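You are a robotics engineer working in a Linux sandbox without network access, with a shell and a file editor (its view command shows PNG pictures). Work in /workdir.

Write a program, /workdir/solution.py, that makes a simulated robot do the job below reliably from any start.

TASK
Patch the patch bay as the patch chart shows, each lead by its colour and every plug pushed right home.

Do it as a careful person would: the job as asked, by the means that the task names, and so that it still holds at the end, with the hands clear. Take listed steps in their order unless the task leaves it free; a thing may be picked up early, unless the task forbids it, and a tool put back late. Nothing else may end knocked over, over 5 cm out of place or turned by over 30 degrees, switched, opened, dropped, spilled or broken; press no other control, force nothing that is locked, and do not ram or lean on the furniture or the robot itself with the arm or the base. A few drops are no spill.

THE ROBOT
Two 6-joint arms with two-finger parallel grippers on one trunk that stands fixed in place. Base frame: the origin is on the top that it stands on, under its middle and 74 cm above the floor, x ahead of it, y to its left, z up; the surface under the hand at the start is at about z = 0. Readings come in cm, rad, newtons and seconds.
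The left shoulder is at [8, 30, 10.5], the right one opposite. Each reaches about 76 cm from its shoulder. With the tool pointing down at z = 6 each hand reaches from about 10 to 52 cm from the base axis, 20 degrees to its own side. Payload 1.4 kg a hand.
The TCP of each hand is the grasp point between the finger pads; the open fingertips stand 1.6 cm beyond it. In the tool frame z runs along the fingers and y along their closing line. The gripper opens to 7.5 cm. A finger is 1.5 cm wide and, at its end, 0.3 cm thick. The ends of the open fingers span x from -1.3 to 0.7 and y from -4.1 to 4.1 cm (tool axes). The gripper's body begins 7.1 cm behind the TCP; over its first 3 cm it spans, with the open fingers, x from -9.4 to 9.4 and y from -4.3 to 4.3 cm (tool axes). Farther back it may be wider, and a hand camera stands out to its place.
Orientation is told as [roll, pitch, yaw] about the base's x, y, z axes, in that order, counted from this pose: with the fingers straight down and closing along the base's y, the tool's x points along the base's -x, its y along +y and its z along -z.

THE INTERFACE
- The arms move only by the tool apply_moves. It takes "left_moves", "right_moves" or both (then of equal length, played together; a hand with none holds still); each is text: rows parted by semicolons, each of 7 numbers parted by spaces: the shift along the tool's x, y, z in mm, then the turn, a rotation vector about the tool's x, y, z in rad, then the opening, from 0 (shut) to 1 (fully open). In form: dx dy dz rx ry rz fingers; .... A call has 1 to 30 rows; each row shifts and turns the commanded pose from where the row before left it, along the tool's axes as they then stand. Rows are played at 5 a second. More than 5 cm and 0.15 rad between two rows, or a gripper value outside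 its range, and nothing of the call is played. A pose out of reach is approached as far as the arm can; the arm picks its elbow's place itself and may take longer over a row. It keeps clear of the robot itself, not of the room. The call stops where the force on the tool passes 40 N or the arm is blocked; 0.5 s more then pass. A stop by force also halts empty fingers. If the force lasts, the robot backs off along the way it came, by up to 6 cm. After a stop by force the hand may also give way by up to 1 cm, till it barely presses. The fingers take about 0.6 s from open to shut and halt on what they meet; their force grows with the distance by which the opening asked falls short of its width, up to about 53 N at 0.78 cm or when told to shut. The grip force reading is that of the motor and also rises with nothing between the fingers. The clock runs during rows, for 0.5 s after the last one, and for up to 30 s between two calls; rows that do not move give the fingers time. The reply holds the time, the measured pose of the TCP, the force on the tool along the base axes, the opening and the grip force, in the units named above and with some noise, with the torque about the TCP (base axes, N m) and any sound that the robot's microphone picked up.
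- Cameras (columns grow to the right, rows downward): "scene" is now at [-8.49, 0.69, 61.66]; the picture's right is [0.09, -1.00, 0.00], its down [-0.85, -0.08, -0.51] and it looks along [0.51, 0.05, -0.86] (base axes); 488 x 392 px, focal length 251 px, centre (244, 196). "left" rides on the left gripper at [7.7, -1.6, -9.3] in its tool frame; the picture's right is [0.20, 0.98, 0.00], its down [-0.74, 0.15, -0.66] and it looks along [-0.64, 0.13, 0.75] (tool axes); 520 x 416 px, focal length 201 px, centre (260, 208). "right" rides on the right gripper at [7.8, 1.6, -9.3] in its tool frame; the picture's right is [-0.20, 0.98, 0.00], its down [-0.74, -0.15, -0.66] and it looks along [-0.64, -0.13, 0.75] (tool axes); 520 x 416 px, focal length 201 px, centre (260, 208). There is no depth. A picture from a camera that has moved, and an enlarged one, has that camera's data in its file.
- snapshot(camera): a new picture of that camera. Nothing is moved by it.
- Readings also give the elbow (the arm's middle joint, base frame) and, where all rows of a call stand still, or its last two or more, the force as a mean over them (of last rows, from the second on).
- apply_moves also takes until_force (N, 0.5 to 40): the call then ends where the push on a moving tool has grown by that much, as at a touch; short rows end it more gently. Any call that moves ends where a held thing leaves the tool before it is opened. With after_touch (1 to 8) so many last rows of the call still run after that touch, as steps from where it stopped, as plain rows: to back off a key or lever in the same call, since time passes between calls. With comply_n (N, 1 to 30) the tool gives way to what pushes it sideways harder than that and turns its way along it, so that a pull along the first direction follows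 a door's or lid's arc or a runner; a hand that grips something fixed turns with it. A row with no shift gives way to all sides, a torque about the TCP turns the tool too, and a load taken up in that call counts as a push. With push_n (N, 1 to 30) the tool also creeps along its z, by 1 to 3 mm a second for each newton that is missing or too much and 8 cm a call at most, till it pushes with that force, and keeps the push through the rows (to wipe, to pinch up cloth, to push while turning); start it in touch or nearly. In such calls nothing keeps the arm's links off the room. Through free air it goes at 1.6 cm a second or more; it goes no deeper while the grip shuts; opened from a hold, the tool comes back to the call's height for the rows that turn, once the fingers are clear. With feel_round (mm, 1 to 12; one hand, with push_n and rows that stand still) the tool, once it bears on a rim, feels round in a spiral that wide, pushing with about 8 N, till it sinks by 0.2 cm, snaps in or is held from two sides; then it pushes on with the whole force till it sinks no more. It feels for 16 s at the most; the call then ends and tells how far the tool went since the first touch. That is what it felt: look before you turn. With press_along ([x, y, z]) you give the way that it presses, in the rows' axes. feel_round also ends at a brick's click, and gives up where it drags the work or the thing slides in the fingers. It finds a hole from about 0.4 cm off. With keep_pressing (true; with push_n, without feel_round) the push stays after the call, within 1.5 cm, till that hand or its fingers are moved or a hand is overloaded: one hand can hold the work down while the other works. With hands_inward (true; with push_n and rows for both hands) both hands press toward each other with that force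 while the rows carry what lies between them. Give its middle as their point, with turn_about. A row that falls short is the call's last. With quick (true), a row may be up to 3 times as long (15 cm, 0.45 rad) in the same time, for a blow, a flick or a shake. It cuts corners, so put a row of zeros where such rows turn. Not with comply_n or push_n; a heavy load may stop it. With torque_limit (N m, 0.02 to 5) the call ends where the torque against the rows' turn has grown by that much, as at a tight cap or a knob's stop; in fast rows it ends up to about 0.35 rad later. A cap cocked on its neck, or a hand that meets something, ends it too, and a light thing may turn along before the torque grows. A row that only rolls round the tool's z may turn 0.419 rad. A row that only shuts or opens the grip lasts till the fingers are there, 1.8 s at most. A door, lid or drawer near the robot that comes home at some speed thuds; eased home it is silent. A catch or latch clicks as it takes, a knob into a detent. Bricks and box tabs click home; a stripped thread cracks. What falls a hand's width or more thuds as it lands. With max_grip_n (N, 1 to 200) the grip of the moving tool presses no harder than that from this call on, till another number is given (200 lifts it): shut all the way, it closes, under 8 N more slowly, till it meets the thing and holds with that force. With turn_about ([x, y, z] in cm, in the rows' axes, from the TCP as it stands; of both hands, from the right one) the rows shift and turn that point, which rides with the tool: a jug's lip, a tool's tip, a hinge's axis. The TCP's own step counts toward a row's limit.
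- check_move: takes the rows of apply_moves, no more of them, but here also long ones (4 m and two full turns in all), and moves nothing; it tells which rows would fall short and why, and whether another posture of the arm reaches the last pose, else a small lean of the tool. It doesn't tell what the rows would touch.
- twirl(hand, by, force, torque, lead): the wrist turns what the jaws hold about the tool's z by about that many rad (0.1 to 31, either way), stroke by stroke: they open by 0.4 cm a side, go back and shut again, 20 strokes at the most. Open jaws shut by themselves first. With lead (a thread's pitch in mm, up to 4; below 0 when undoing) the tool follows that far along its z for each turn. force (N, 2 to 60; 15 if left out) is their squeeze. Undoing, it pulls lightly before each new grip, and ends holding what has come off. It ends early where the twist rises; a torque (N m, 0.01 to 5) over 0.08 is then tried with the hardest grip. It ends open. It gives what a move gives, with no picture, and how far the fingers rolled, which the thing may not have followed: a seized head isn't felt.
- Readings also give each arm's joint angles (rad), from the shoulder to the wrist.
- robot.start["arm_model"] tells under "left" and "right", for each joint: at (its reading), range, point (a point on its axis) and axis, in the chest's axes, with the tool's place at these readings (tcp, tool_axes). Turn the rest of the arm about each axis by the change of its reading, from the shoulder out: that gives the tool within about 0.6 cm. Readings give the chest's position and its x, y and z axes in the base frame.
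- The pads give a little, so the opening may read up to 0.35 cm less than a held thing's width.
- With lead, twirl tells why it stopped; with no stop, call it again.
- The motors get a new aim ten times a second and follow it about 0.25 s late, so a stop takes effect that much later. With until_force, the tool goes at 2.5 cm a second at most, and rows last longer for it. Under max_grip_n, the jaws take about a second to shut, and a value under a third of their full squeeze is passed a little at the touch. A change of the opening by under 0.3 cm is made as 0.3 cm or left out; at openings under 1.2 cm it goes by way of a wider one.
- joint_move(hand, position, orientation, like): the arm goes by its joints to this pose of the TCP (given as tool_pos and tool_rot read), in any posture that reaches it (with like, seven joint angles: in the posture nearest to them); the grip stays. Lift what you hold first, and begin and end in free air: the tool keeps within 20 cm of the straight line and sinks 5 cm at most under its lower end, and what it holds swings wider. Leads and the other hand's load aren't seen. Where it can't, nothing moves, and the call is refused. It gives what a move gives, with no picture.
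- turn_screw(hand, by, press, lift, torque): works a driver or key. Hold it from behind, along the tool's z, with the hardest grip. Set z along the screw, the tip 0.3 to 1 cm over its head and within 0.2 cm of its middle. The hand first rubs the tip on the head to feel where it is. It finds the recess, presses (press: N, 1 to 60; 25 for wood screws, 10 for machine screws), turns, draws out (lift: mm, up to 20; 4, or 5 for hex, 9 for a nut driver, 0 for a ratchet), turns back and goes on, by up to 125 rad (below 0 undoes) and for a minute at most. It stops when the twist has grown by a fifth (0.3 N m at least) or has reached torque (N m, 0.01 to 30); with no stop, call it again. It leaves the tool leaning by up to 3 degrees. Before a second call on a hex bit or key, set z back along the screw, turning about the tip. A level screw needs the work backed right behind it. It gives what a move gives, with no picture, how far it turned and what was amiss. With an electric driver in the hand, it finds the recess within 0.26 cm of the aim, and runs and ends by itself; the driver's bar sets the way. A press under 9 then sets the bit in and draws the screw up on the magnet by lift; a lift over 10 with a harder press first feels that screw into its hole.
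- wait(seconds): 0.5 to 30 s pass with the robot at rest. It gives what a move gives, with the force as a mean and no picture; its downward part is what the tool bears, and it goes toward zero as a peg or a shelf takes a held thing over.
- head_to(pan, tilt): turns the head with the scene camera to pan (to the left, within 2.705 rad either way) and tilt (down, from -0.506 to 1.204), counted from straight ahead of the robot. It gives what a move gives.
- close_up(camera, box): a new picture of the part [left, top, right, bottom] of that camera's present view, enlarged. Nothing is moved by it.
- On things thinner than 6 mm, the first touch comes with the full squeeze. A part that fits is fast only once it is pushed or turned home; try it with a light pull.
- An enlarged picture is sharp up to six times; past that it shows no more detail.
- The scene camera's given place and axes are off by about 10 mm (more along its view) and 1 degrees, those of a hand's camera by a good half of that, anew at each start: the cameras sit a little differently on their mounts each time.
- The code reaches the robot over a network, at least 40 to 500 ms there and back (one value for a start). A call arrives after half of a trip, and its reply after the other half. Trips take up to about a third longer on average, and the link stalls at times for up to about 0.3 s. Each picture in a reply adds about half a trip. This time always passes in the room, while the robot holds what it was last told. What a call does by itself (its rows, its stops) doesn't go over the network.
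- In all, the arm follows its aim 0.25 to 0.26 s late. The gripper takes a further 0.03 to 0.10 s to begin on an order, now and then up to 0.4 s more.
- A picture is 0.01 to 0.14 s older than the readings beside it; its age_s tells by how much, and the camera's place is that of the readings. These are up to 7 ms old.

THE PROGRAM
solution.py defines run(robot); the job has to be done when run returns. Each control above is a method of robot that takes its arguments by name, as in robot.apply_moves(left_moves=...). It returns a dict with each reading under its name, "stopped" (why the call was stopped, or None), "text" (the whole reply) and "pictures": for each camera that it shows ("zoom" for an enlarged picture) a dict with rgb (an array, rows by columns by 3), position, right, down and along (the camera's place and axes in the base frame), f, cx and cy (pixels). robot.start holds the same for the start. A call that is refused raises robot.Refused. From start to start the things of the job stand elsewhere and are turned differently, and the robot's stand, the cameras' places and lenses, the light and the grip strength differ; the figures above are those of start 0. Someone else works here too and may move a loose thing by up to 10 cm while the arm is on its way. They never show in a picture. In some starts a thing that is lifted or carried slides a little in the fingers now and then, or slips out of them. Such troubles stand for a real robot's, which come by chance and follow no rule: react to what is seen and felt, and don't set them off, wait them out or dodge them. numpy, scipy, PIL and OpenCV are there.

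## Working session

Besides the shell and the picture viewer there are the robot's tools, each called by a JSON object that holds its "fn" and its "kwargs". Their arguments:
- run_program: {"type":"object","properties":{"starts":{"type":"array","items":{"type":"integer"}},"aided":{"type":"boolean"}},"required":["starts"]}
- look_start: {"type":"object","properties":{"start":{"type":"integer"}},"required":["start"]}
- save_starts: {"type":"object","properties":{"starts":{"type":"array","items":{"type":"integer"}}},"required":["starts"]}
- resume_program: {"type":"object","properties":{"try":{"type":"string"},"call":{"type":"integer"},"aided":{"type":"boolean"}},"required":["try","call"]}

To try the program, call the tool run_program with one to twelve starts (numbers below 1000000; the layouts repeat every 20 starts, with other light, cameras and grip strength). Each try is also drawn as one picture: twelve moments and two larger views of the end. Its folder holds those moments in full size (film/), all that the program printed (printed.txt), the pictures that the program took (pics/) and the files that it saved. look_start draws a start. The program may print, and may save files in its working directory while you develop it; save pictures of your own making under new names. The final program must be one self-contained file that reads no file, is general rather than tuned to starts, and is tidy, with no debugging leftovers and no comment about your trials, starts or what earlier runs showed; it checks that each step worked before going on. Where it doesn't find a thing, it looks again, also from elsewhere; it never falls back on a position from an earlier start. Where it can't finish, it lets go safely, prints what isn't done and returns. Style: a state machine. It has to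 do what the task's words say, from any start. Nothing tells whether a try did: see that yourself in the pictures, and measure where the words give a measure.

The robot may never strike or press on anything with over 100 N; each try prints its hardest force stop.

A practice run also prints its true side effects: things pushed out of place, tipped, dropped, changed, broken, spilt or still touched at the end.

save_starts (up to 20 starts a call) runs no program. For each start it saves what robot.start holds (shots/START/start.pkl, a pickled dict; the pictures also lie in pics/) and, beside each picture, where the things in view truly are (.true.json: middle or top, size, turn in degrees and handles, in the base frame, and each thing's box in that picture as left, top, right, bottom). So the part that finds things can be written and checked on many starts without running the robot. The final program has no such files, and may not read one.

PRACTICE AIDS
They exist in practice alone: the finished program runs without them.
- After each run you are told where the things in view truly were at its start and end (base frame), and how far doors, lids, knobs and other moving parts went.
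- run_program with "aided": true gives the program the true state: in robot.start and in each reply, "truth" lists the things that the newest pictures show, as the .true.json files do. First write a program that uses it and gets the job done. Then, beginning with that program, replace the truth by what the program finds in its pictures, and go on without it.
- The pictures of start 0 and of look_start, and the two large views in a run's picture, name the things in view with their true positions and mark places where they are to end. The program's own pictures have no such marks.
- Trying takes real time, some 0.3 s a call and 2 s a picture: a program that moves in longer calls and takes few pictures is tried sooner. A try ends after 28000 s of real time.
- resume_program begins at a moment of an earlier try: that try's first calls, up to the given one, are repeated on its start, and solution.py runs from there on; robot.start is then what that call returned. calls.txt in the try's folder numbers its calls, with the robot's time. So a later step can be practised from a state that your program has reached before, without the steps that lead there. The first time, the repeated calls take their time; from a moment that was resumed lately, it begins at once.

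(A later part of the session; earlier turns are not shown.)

```bash
cd /workdir && cat src/f_arm.py
```

```text
# ---------------------------------------------------------------- the arms

FINGERS_DOWN = np.diag([-1.0, 1.0, -1.0])
SHOULDER, SHOULDER_OFFSET = np.array([6.0, 30.0, 10.5]), 2.0
UPPER_ARM, FOREARM, FOREARM_BEND = 26.4, np.hypot(24.5, 6.0), np.arctan2(6.0, 24.5)
WRIST, WRIST_MOTOR = 7.4, 6.8
TCP_FROM_WRIST = np.array([4.395, 0.0, 16.63])
LOWEST = np.array([-2.583, -1.536, 0.035, -1.536, 0.035, -2.059])
HIGHEST = np.array([3.019, 2.059, 3.054, 1.536, 3.107, 2.059])
SLACK = np.array([4.5, 13, 10, 8, 8, 8]) / 1000        # how far friction keeps a joint behind its aim, rad
STIFFNESS = np.array([80, 80, 80, 10, 10, 10])         # N m / rad
STROKE, FINGER_END = 7.5, 1.6


class Setback(Exception):
    """A step didn't work. Its `strikes` tell how little use it is to try again with the plugs held as they are."""

    def __init__(self, message, strikes=1):
        super().__init__(message)
        self.strikes = strikes


def tool_axes(yaw, pitch):
    """Fingers that point along a bearing, `pitch` degrees up from straight down."""
    return about_z(yaw) @ turn([0, -np.radians(pitch), 0]) @ FINGERS_DOWN


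def shifted(pose, shift):
    return Pose(pose.p + shift, pose.R)


def placed(plug, pose):
    """A plug that is told in a pose's axes, in the base frame."""
    return Plug(pose.p + pose.R @ plug.centre, pose.R @ plug.axis, plug.score)


def within(plug, pose):
    return Plug((plug.centre - pose.p) @ pose.R, plug.axis @ pose.R, plug.score)


def between(a, b, share):
    return Pose(a.p + share * (b.p - a.p), a.R @ turn(share * rotvec(a.R.T @ b.R)))


def steps(a, b, length, angle):
    """Poses from a, which is left out, to b, no farther apart than given."""
    count = int(np.ceil(max(np.linalg.norm(b.p - a.p) / length, np.linalg.norm(rotvec(a.R.T @ b.R)) / angle, 1)))
    return [between(a, b, k / count) for k in range(1, count + 1)]


def joints_for(side, pose):
    """Joint angles for a pose of the left (1) or right (-1) tool; those of the stretched arm if it is too far."""
    x, z = pose.R[:, 0], pose.R[:, 2]
    wrist = pose.p - pose.R @ TCP_FROM_WRIST - SHOULDER * [1, side, 1]
    azimuth = np.arctan2(wrist[1], wrist[0])
    out = np.array([np.cos(azimuth), np.sin(azimuth), 0])
    dip = np.arctan2(-z[2], z @ out)
    r, h = wrist @ out - SHOULDER_OFFSET - WRIST * np.cos(dip), wrist[2] + WRIST * np.sin(dip)
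    span = np.hypot(r, h)
    rise = np.arctan2(h, r) + np.arccos(min((span ** 2 + UPPER_ARM ** 2 - FOREARM ** 2) / (2 * span * UPPER_ARM), 1))
    fore = FOREARM_BEND - np.arctan2(h - UPPER_ARM * np.sin(rise), r - UPPER_ARM * np.cos(rise))
    under = -np.sin(dip) * out - np.cos(dip) * UP
    roll = np.arctan2(-pose.R[:, 1] @ under, x @ under)
    swing = np.arcsin(np.clip(z[1] * out[0] - z[0] * out[1], -1, 1))
    return np.array([-side * azimuth, np.pi / 2 - rise, fore + rise, dip - fore, np.pi / 2 + side * swing, -side * roll])


def leeway(q):
    """How far the joints stay from their ends and the elbow from being stretched, in rad."""
    return min((q - LOWEST).min(), (HIGHEST - q).min(), q[2] - FOREARM_BEND - 0.3)


def links(side, q):
    """The places of the elbow, the forearm's end, the wrist and its motor, and the tool's pose, at these joint angles."""
    out = np.array([np.cos(q[0]), -side * np.sin(q[0]), 0])

    def ray(rise):
        return np.cos(rise) * out + np.sin(rise) * UP

    fore = q[1] + q[2] - np.pi / 2
    dip, swing, roll = fore + q[3], side * (q[4] - np.pi / 2), -side * q[5]
    elbow = SHOULDER * [1, side, 1] + SHOULDER_OFFSET * out + UPPER_ARM * ray(np.pi / 2 - q[1])
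    end = elbow + FOREARM * ray(FOREARM_BEND - fore)
    wrist = end + WRIST * ray(-dip)
    z = np.cos(swing) * ray(-dip) + np.sin(swing) * np.array([-out[1], out[0], 0])
    under = ray(-dip - np.pi / 2)
    x = np.cos(roll) * under + np.sin(roll) * np.cross(z, under)
    axes = np.column_stack([x, np.cross(z, x), z])
    return (elbow, end, wrist, wrist - WRIST_MOTOR * under), Pose(wrist + axes @ TCP_FROM_WRIST, axes)


def pose_at(side, q):
    return links(side, np.clip(q, LOWEST + 0.005, HIGHEST - 0.005))[1]


def eased(side, pose):
    """The pose, leaned toward or away from the shoulder as little as it takes to be within reach."""
    level = unit(np.cross(UP, pose.p - SHOULDER * [1, side, 1]))
    leaned = (Pose(pose.p, turn(np.radians(a) * level) @ pose.R) for a in sorted(range(-45, 46, 3), key=abs))
    return next((other for other in leaned if leeway(joints_for(side, other)) > 0.04), pose)


class Link:
    """The robot, its latest readings and the moves of one arm or both."""

    def __init__(self, robot):
        self.robot, self.readings = robot, robot.start
        self.snapped = False   # whether a snap has been heard since this was last cleared

    def listen(self, reply):
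        self.snapped |= 'snap' in re.findall(r'\w+', reply['text'])
        return reply

    def play(self, moves, free=True):
        """Sends each arm through its aims, one a row. Unless the way should be free, it just ends where the arm can't go on."""
        moves = {arm: [aim for a, b in zip([arm.aim, *aims], aims) for aim in steps(a, b, 4.8, 0.145)]
                 for arm, aims in moves.items()}
        count = max(len(aims) for aims in moves.values())
        for first in range(0, count, 30):
            parts = {arm: (aims + aims[-1:] * count)[first:min(first + 30, count)] for arm, aims in moves.items()}
            self.readings = self.listen(self.robot.apply_moves(**{arm.key: arm.rows(aims) for arm, aims in parts.items()}))
            short = re.search(r'out of reach\D*(\d+)', self.readings['text'])
            stop = self.readings['stopped'] or ('out of reach' if short else '')
            for arm, aims in parts.items():
                arm.aim = aims[-1]
                note_move(arm, self.readings)  #DBG
                if stop:
                    arm.aim = aims[:int(short[1])][-1] if short and not free else arm.pose
            if not free and (short or 'force' in stop):
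                return
            if stop:
                raise Setback(f'a move was cut short: {stop}')

    def follow(self, ways, free=True, push=None):
        """Takes each arm's tool through its poses. `push` is a force for it to bear on what it meets."""
        self.play({arm: arm.aims(poses, push) for arm, poses in ways.items()}, free)
        for arm in ways if free else ():
            q = joints_for(arm.side, arm.pose)
            lag = np.clip(joints_for(arm.side, arm.aim) - q, -1.3 * SLACK, 1.3 * SLACK)
            arm.aim = links(arm.side, q + lag)[1]

    def picture(self, camera, box=None):
        if box is None:
            return self.listen(self.robot.snapshot(camera=camera))['pictures'][camera]
        return self.listen(self.robot.close_up(camera=camera, box=box))['pictures']['zoom']


def zoom_box(view, pixels, margin):
    """A box of the picture's shape that holds these pixels, or as many of them as the picture does."""
    low = np.clip(np.min(pixels, axis=0) - margin, 0, view.size)
    high = np.clip(np.max(pixels, axis=0) + margin, 0, view.size)
    half = view.size / 2 * np.clip(np.max((high - low) / view.size), 1 / 6, 1)
    middle = np.clip((low + high) / 2, half, view.size - half)
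    return [int(x) for x in (*(middle - half), *(middle + half))]


class Arm:
    """One arm with its camera. Aims lead the wanted poses by the joints' friction and give."""

    def __init__(self, link, hand):
        self.link, self.hand, self.key, self.side = link, hand, f'{hand}_moves', 1 if hand == 'left' else -1
        self.aim, self.opening = self.pose, 1.0
        self.load = None       # the plug in the fingers, in the tool's axes
        picture = link.readings['pictures'][hand]
        self.tone = white_balance(picture)
        self.lens = View(picture).within(self.pose)
        self.mount = np.zeros(3)

    @property
    def pose(self):
        position, angles = (self.link.readings[f'{self.hand}_tool_{key}'] for key in ('pos', 'rot'))
        return Pose(np.array(position), Rotation.from_euler('xyz', angles).as_matrix() @ FINGERS_DOWN)

    @property
    def gap(self):
        return self.link.readings[f'{self.hand}_finger_gap']

    def look(self, points=None, margin=0.0):
        """A view in the tool's axes; enlarged around these points of it, with a margin in cm, if any."""
        box = None
        if points is not None:
            points = np.atleast_2d(points) - self.mount
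            scale = self.lens.f / np.linalg.norm(points[0] - self.lens.eye)
            box = zoom_box(self.lens, self.lens.project(points), margin * scale)
        view = View(self.link.picture(self.hand, box), self.tone)
        view.eye, view.axes = self.lens.eye + self.mount, self.lens.axes
        return view

    def rows(self, aims):
        """The text that takes the commanded pose through these aims."""
        rows = ([*10 * (b.p - a.p) @ a.R, *rotvec(a.R.T @ b.R), self.opening] for a, b in zip([self.aim, *aims], aims))
        return ';'.join(' '.join(f'{x:.5f}' for x in row) for row in rows)

    def reaches(self, poses):
        """Whether the robot lets the tool go through these poses."""
        some = poses[::-1][::-(-len(poses) // 30)][::-1]
        return 'every row is in reach' in self.link.robot.check_move(**{self.key: self.rows(some)})['text']

    def aims(self, poses, push):
        """What to ask of the arm for the tool to go through these poses."""
        path = np.array([joints_for(self.side, pose) for pose in (self.pose, *poses)])
        aims = []
        for k in range(1, len(path)):
            lead = SLACK * np.tanh((path[min(k + 2, len(path) - 1)] - path[max(k - 3, 0)]) / 0.002)
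            if push is not None:
                lead = self.give(path[k], push)
            aims.append(pose_at(self.side, path[k] + lead))
        return aims + aims[-1:]

    def follow(self, poses, free=True, push=None):
        self.link.follow({self: poses}, free, push)

    def give(self, q, force):
        """How far each joint gives way under a force at the TCP."""
        here = links(self.side, q)[1].p
        levers = np.array([links(self.side, q + step)[1].p - here for step in 1e-5 * np.eye(6)]) / 1e-3
        return levers @ force / STIFFNESS

    def glide(self, pose, step=1.5, free=True):
        """A straight move at `step` cm a row."""
        self.follow(steps(self.pose, pose, step, 0.06 * step), free=free)

    def settle(self, pose):
        """A short move that is repeated till the tool is there."""
        for _ in range(4):
            self.glide(pose, 0.7)
            if np.linalg.norm(self.pose.p - pose.p) < 0.4:
                return

    def swing_to(self, pose):
        """Goes to a pose in any posture that reaches it."""
        angles = Rotation.from_matrix(pose.R @ FINGERS_DOWN).as_euler('xyz')
        self.link.readings = self.link.robot.joint_move(hand=self.hand, position=list(pose.p), orientation=list(angles))
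        self.aim = self.pose

    def relax(self):
        """Takes off any push."""
        self.link.play({self: steps(self.aim, self.pose, 2.0, 0.08)}, free=False)

    def grip(self, gap):
        self.opening = min(gap / STROKE, 1.0)
        self.link.play({self: [self.aim] * 2}, free=False)
```

```bash
cd /workdir && cat src/h_eyes.py
```

```text
# ---------------------------------------------------------------- looking

HEAD_TILT = 0.95
DOTS_Z, BOARD_LEAN = 13.5, 0.45                     # the height of the chart's lower dots, and its board's lean in rad
ALL_ROUND = heading(np.arange(0, 360, 7.5))
HELD_AXES = heading(np.arange(10, 60, 7))[:, [1, 2, 0]]    # how a plug can lie between the pads
FINGER_TIP = np.array([0.45, 0.12, FINGER_END])     # the corner that the camera sees, beyond half the gap


def level_pose(pose):
    return Pose(np.array([*pose.p[:2], PANEL_Z]), about_z(bearing(pose.R[:, 0])))


def fan(axis, about, degrees):
    return turn(np.radians(degrees)[:, None] * about) @ axis


class Head:
    """The scene camera, set level by the bay's panel."""

    def __init__(self, link, tilt):
        self.link = link
        link.robot.head_to(pan=0.0, tilt=tilt)
        picture = link.picture('scene')
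        self.tone = white_balance(picture)
        self.lens = View(picture, self.tone)
        self.shift, self.rotation = np.zeros(3), np.eye(3)

    def look(self, points=None, margin=0, pixels=None):
        if points is not None:
            pixels = self.lens.project(points)
        box = None if pixels is None else zoom_box(self.lens, pixels, margin)
        return View(self.link.picture('scene', box), self.tone).move(self.shift, self.rotation)

    def look_at_bay(self, bay):
        corners = np.array([[x, y, 0] for x in (-9, 9) for y in (-16, 16)])
        return self.look(bay.p + corners @ bay.R.T)

    def find_bay(self, print_, patches, last=None):
        """The panel's pose and the view that shows it."""
        for anew in (last is None, True):
            if anew:
                poses = [Pose(np.array([32, 0, PANEL_Z]), about_z(a)) for a in range(-45, 46, 3)]
                last = search_panel(self.look(), print_, poses, 16)[0]
            view = self.look_at_bay(last)
            poses = [Pose(last.p, about_z(a) @ last.R) for a in (-3, 0, 3)]
            panel, worth = locate_panel(view, print_, poses, 6, (2, 0.03), patches)
            note('scene bay', panel.p, round(bearing(panel.R[:, 0]), 1), round(worth, 1))  #DBG
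            if worth > 6:
                return panel, view
        raise Setback("the bay isn't in view")

    def set_level(self, panel):
        self.rotation = turn_onto(panel.R[:, 2], UP)
        middle = self.lens.eye + self.rotation @ (panel.p - self.lens.eye)
        self.shift = UP * (PANEL_Z - middle[2])
        self.lens.move(self.shift, self.rotation)
        return level_pose(Pose(middle, self.rotation @ panel.R))

    def read_chart(self):
        """The chart, and the pose of its board, which leans back."""
        middle = chart_middle(self.lens)
        for half in (70, 95, 55):
            view = self.look(pixels=[middle + [15, 0]], margin=np.array([half, 1]))
            found = read_chart(view)
            if found:
                dots = view.on_plane(found[1][1], DOTS_Z * UP)
                return found[0], Pose(dots.mean(axis=0), about_z(bearing(dots[0] - dots[-1]) - 90) @ turn([0, BOARD_LEAN, 0]))
        raise Setback("the chart can't be read")


def lying_plugs(view, room, colour, near=None, reach=np.inf):
    """Plugs of a colour that lie on the table, in a view."""
    def hidden(points):
        """Whether the line of sight to these points passes through a hand that holds a plug, a plugged-in plug or the bay."""
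        behind, sights = np.zeros(len(points), bool), unit(points - view.eye)
        for side, arm in room.arms.items():
            if arm.load is not None:
                for ball in np.vstack([room.figure(side).body, plug_balls(placed(arm.load, arm.pose)) + [0, 0, 0, 1.2]]):
                    behind |= np.linalg.norm(np.cross(sights, ball[:3] - view.eye), axis=1) < 0.9 * ball[3]
        for z in (*np.arange(1.0, 11.1), PANEL_Z):
            on_way = points + (view.eye - points) * ((z - points[:, 2:]) / (view.eye[2] - points[:, 2:]))
            behind |= (z <= PANEL_Z) & (room.from_bay(on_way * [1, 1, 0] + UP) < -0.6)
            for jack, plugged in room.seated.items():
                if plugged == colour and z > PANEL_Z:
                    behind |= np.linalg.norm((on_way - room.mouth(jack))[:, :2], axis=1) < 1.4
        return behind

    def allowed(points):
        fits = (room.from_bay(points) > -0.05) & (points[:, 0] > 4) & (points[:, 0] < 54)
        return fits & (np.linalg.norm((points - middle)[:, :2], axis=1) < reach) & ~hidden(points)

    middle = np.array([*(room.bay.p if near is None else near)[:2], BARREL_RADIUS])
    return best_apart(find_plugs(view, colour, middle, UP, ALL_ROUND, allowed))


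def best_apart(plugs):
    """The plugs by their score, without those that repeat a better one."""
    kept = []
    for plug in sorted(plugs, key=lambda plug: -plug.score):
        if all(flat_distance(plug.centre, other.centre) > 1.3 for other in kept):
            kept.append(plug)
    return kept


def calibrate(arm):
    """Finds where the hand's camera really sits, by where it shows the fingertips at two openings."""
    views, tips = [], []
    for gap in (STROKE, 2.5):
        arm.grip(gap)
        views.append(arm.look([FINGER_TIP * [1, 0, 1]], 5.0))
        tips.append([FINGER_TIP * [1, y, 1] + [0, y * arm.gap / 2, 0] for y in (-1, 1)])
    down = unit(views[0].project(FINGER_TIP - [0.5, 0, 1]) - views[0].project(FINGER_TIP))
    seen = [(view, tip, pixel) for view, other, pair in zip(views, views[::-1], tips)
            for tip, pixel in zip(pair, finger_tips(view, other, down))]
    mark(views[1], 'fingers', points=[p for _, _, p in seen])  #DBG
    if len(seen) < 4:
        return False
    fit = least_squares(lambda x: np.concatenate([view.project(tip - x) - pixel for view, tip, pixel in seen]),
                        np.zeros(3), loss='soft_l1')
    note('mount', arm.hand, fit.x, fit.fun)  #DBG
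    if np.abs(fit.fun).max() > 5 or np.linalg.norm(fit.x) > 2.5:
        return False
    arm.mount = arm.mount + fit.x
    return True


def rest_height(axes):
    """How high the barrel's middle is when a plug with that axis rests on its barrel or on its tip."""
    return np.maximum(BARREL_RADIUS + BARREL_HALF * np.abs(axes[..., 2]), PIN_RADIUS - TIP * axes[..., 2])


def match_lying(view, colour, guess, reach):
    """The pose of a plug near a guess in a close view. Its cable may hold its rear up."""
    def unlikely(centres, axes):
        return 0.02 * (centres[:, 2] - rest_height(axes)) ** 2 + 0.05 * np.abs(axes[:, 2]) + 0.2 * np.maximum(axes[:, 2], 0)

    level = fan(heading(bearing(guess.axis)), UP, np.arange(-42, 43, 6))
    found = find_plugs(view, colour, guess.centre, UP, np.vstack([level, unit(level - 0.35 * UP), -level]),
                       lambda points: np.linalg.norm(points - guess.centre, axis=1) < reach, 0.15, 0.3)
    like, fits = view.likeness(colour), []
    for rough, slope, ahead, lift in itertools.product(found[:2], (0, 0.2, 0.5), (0, 0.5), (-0.3, 0.7)):
        axis = unit(heading(bearing(rough.axis)) - slope * UP)
        centre = view.on_plane(view.project(rough.centre + ahead * rough.axis), UP * (rest_height(axis) + lift))
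        if rough.score > 0.6 * found[0].score:
            fits.append(match_plug(view, like, Plug(centre, axis, 0.0), unlikely))
    best = max(fits, key=lambda plug: plug.score - 0.03 * flat_distance(plug.centre, guess.centre), default=None)
    note('lying', [round(p.score, 2) for p in fits], best and (best.centre, best.axis))  #DBG
    mark(view, 'lying', [best] if best else [], guess=guess, colour=colour)  #DBG
    if best is None or best.score < 0.4:
        return None
    return best._replace(centre=np.array([*best.centre[:2], rest_height(best.axis)]))


def sight_lying(arm, colour, guess):
    """A lying plug's pose from a hand's close look."""
    expected = within(guess, arm.pose)
    return match_lying(arm.look([expected.centre + 1.2 * expected.axis], 4.2).placed(arm.pose), colour, guess, 2.4)


def match_offered(view, colour, guess, reach):
    """The pose of an upright plug within `reach` of a guess, in a close view; None if none shows clearly."""
    def unlikely(centres, axes):
        """How the plug leans toward the camera is left for last, as it shows least."""
        return 0.04 * np.sum((centres - guess.centre) ** 2, axis=1) / reach ** 2 + 1 - axes @ guess.axis + 1.5 * ((axes - guess.axis) @ sight) ** 2

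    like, sight = view.likeness(colour, upright=True), unit(guess.centre - view.eye)
    aside = unit(np.cross(sight, guess.axis))
    grid = np.mgrid[-reach:reach:0.15, -reach:reach:0.3, -12:13:6].reshape(3, -1).T
    centres, axes = guess.centre + grid[:, :2] @ [aside, np.cross(aside, sight)], fan(guess.axis, sight, grid[:, 2])
    logs = cv2.GaussianBlur(view.logs, (0, 0), 0.09 * view.f / np.linalg.norm(guess.centre - view.eye))
    worths = contour_worths(view, like, logs, centres, axes, 0.18) - unlikely(centres, axes)
    starts, fits = [], []
    for k in np.argsort(-worths):
        if len(starts) < 4 and all(np.linalg.norm(centres[k] - other.centre) > 0.7 for other in starts):
            starts.append(Plug(centres[k], axes[k], 0.0))
    for start in starts:
        rough = match_plug(view, like, start, unlikely)
        fit = fit_plug(view, like, rough, (0.8, 0.03), (0.2, 0.12, 0.08))
        fits.append(fit._replace(score=0.7 * rough.score + 0.3 * fit.score))
    best = max(fits, key=lambda plug: plug.score)
    leans = fit_leans(view, like, best, fan(best.axis, aside, np.arange(-28, 29, 7)))
    plug = max(leans, key=lambda plug: plug.score - 0.2 * np.linalg.norm(plug.axis - guess.axis))
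    note('sight', [round(p.score, 2) for p in fits], plug.centre - guess.centre, plug.axis, [round(100 * p.score) for p in leans])  #DBG
    mark(view, 'offer', [plug], guess=guess, colour=colour, reach=reach)  #DBG
    return plug if best.score > 0.63 else None


def sight_offered(arm, colour, guess, reach):
    """The pose of the plug that the other hand holds up, from a hand's close look."""
    expected = within(guess, arm.pose)
    view = arm.look([expected.centre + 1.2 * expected.axis], reach + 3.0)
    return match_offered(view.placed(arm.pose), colour, guess, reach)


class Held:
    """The plug in the hand that plugs it in, in that tool's axes, as its camera shows it."""

    def __init__(self, arm, colour, plug):
        self.arm, self.colour, self.plug = arm, colour, plug
        self.views, self.clarity = [], 0.0     # the close looks since it last moved, and the best one's score

    @property
    def root(self):
        return self.plug.centre + BARREL_HALF * self.plug.axis

    @property
    def tip(self):
        return self.plug.centre + TIP * self.plug.axis

    def follow(self, view, creeping):
        """Finds the barrel's front again. Tells whether it shows.

        Where a cable hides its rim, the plug is taken to have stayed, or at most to have crept a little.
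        """
        like = view.likeness(self.colour, upright=True)
        stayed = rim_share(view, like, self.plug)
        if stayed > 0.5:
            note('follow', round(stayed, 2), 'stayed')  #DBG
            return True
        guesses = [self.plug._replace(centre=self.plug.centre + d * self.plug.axis) for d in (0, -0.5, 0.5, -1.0, 1.0)]
        fits = [fit_plug(view, like, self.plug, (0.3, 0.03), (0.25, 0.12, 0.08), True)]
        fits += [fit_plug(view, like, guess, (0.4, 0.08), held=True) for guess in guesses]
        shares = [rim_share(view, like, fit) for fit in fits]
        best = np.argmax(np.add(shares, [0.1, 0, 0, 0, 0, 0]))
        fit = fits[best]
        if shares[best] < max(0.7, stayed + 0.3) or fit.score < 0.65:
            fit = fits[0]
            jump = np.cross(fit.centre + BARREL_HALF * fit.axis - self.root, unit(self.root - view.eye))
            if not creeping or fit.score < 0.4 or np.linalg.norm(jump) > 0.3:
                note('follow', round(stayed, 2), 'hidden', round(shares[best], 2), round(fit.score, 2))  #DBG
                return False
        note('follow', round(stayed, 2), round(shares[best], 2), round(fit.score, 2), fit.centre + BARREL_HALF * fit.axis - self.root, 'MOVED')  #DBG
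        self.plug, self.views = fit, []
        return True

    def measure(self):
        """Looks closely at the plug while its tip is in free air. A look that is partly blocked doesn't replace a clear one."""
        if not 0.9 < self.arm.gap < 1.6:
            raise Setback(f'the {self.colour} plug has left the fingers')
        view = self.arm.look([self.root - self.plug.axis, self.root + PIN_LENGTH * HELD_AXES[-1]], 0.9)
        if not self.follow(view, not self.views):
            mark(view, 'held', [self.plug], colour=self.colour)  #DBG
            return
        like = view.likeness(self.colour, upright=True)
        barrels = fit_leans(view, like, self.plug, HELD_AXES, True)
        clarity, known = max(barrel.score for barrel in barrels), self.clarity * bool(self.views)
        if clarity < known - 0.03:
            mark(view, 'held', [self.plug], colour=self.colour); note('held unclear', round(clarity, 2), round(known, 2))  #DBG
            return
        self.views, self.clarity = self.views + [view], max(clarity, known)
        fits = [(barrel.score, aim_at_tip(self.views, barrel, 0.035)) for barrel in barrels if barrel.score > clarity - 0.17]
        plug = max(fits, key=lambda fit: 1.5 * fit[0] + fit[1].score - 0.2 * np.linalg.norm(fit[1].axis - self.plug.axis))[1]
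        self.plug = aim_at_tip(self.views, fit_plug(view, like, plug, (0.5, 0.003), (0.08,), True), 0.03)
        mark(view, 'held', [self.plug], colour=self.colour)  #DBG
        note('held', self.plug.centre, np.degrees([np.arctan2(*self.plug.axis[[0, 2]]), self.plug.axis[1]]), 'tip', self.tip, round(self.plug.score, 2), [round(100 * p.score) for p in barrels])  #DBG


class Target:
    """A jack as the plugging hand's camera shows it.

    The hand is turned a few degrees from its readings; `skew` is that turn, found by the level panel.
    """

    def __init__(self, arm, room, print_, jack):
        self.arm, self.room, self.print_, self.jack = arm, room, print_, jack
        self.panel, self.skew = room.bay, np.eye(3)

    @property
    def mouth(self):
        return self.panel.p + self.panel.R @ JACKS[self.jack]

    @property
    def hand(self):
        pose = self.arm.pose
        return Pose(pose.p, self.skew @ pose.R)

    def offset(self, point):
        """Where a point of the tool is, from the jack's mouth."""
        return self.hand.p + self.hand.R @ point - self.mouth

    def depth(self, plug):
        """How deep a held plug is in the jack, by where the camera's line to the barrel's rim passes over it."""
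        eye = self.offset(self.arm.lens.eye + self.arm.mount)
        rim = self.offset(plug.centre + BARREL_HALF * plug.axis) + BARREL_RADIUS * heading(bearing(eye))
        return PIN_LENGTH - eye[2] + (eye[2] - rim[2]) * (np.hypot(*eye[:2]) - BARREL_RADIUS) / flat_distance(rim, eye)

    def standing(self, depth):
        """A plug that stands so deep in the jack, in the tool's axes."""
        return within(Plug(self.mouth + (TIP - depth) * UP, -UP, 1.0), self.hand)

    def pose(self, plug, yaw, height, aside=0.0):
        """The pose to ask of the arm for the plug's tip to stand at that height over the jack."""
        pose = over_jack(self.panel, self.jack, plug, yaw, height)
        return Pose(pose.p + aside, self.skew.T @ pose.R)

    def adopt(self, panel, hand):
        upright = turn_onto(panel.R[:, 2], UP)
        self.skew = upright @ self.skew
        self.panel = Pose(hand.p + upright @ (panel.p - hand.p), upright @ panel.R)

    def search(self):
        """Finds the panel in the whole picture, though the bay may have been moved. Tells whether it did."""
        def merit(fit):
            return fit[1] + 2.5 * ends_seen(view, fit[0]) + (flat_distance(fit[0].p, self.panel.p) < 2.8)

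        hand, patches = self.hand, JACK_PATCHES + LABEL_PATCHES
        view = self.arm.look().placed(hand)
        found = [fit_panel(view, self.print_, patches, self.panel, (1, 0.05))]
        for reach, yaws in ((3, (-4, 0, 4)), (13, range(-20, 21, 5))):
            turns = [turn(np.radians(angles)) for angles in itertools.product((-4, 0, 4), (-4, 0, 4), yaws)]
            poses = [Pose(hand.p + Q @ (self.panel.p - hand.p), Q @ self.panel.R) for Q in turns]
            found.append(locate_panel(view, self.print_, poses, reach, (1.0, 0.06)))
            best = max(found, key=lambda fit: fit[1])[0]
            found += [fit_panel(view, self.print_, patches, shifted(best, y * best.R[:, 1]), (1, 0.03)) for y in (-8, -4, 4, 8)]
            found.sort(key=merit, reverse=True)
            panel, worth = found[0]
            rival = max([merit(fit) for fit in found if flat_distance(fit[0].p, panel.p) > 2], default=0)
            note('search', reach, round(worth, 1), round(merit(found[0]), 1), round(rival, 1), panel.p - self.panel.p, np.degrees(rotvec(panel.R @ self.panel.R.T)))  #DBG
            if worth > 3.2 and merit(found[0]) > max(rival + 1.5, 7):
                mark(view, 'panel', panel=panel)  #DBG
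                self.adopt(panel, hand)
                return True
        mark(view, 'nopanel', panel=panel)  #DBG
        return False

    def look(self, held=None, creeping=False):
        """A look at the jack and a plug at it. Tells whether the panel is about where it was thought to be."""
        hand = self.hand
        inward = self.panel.p + self.panel.R @ (JACKS[self.jack] * [0, 0.7, 0])
        spots = (np.array([self.mouth, inward]) - hand.p) @ hand.R
        close = self.arm.look([*spots, HOLD + HELD.axis], 3.0)
        if held is not None:
            held.follow(close, creeping)
        patches = JACK_PATCHES + LABEL_PATCHES
        fits = [fit_panel(close.placed(hand), self.print_, patches, self.panel, (0.5, 0.015))]
        if fits[0][1] < 4:
            fits.append(fit_panel(self.arm.look().placed(hand), self.print_, patches, self.panel, (0.5, 0.015)))
        panel, worth = max(fits, key=lambda fit: fit[1])
        shift = np.linalg.norm(panel.p + panel.R @ JACKS[self.jack] - self.mouth)
        found = worth > 1.3 and shift < 0.25 + 0.3 * worth
        if found:
            self.adopt(panel, hand)
        mark(close.placed(self.hand), 'jack', [placed(held.plug, self.hand)] if held else [], self.panel, self.mouth, colour=held and held.colour)  #DBG
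        note('jack', found, round(worth, 1), round(shift, 2), *(('tip', self.offset(held.tip), 'root', self.offset(held.root)) if held else ()), 'skew', np.degrees(rotvec(self.skew)))  #DBG
        return found
```

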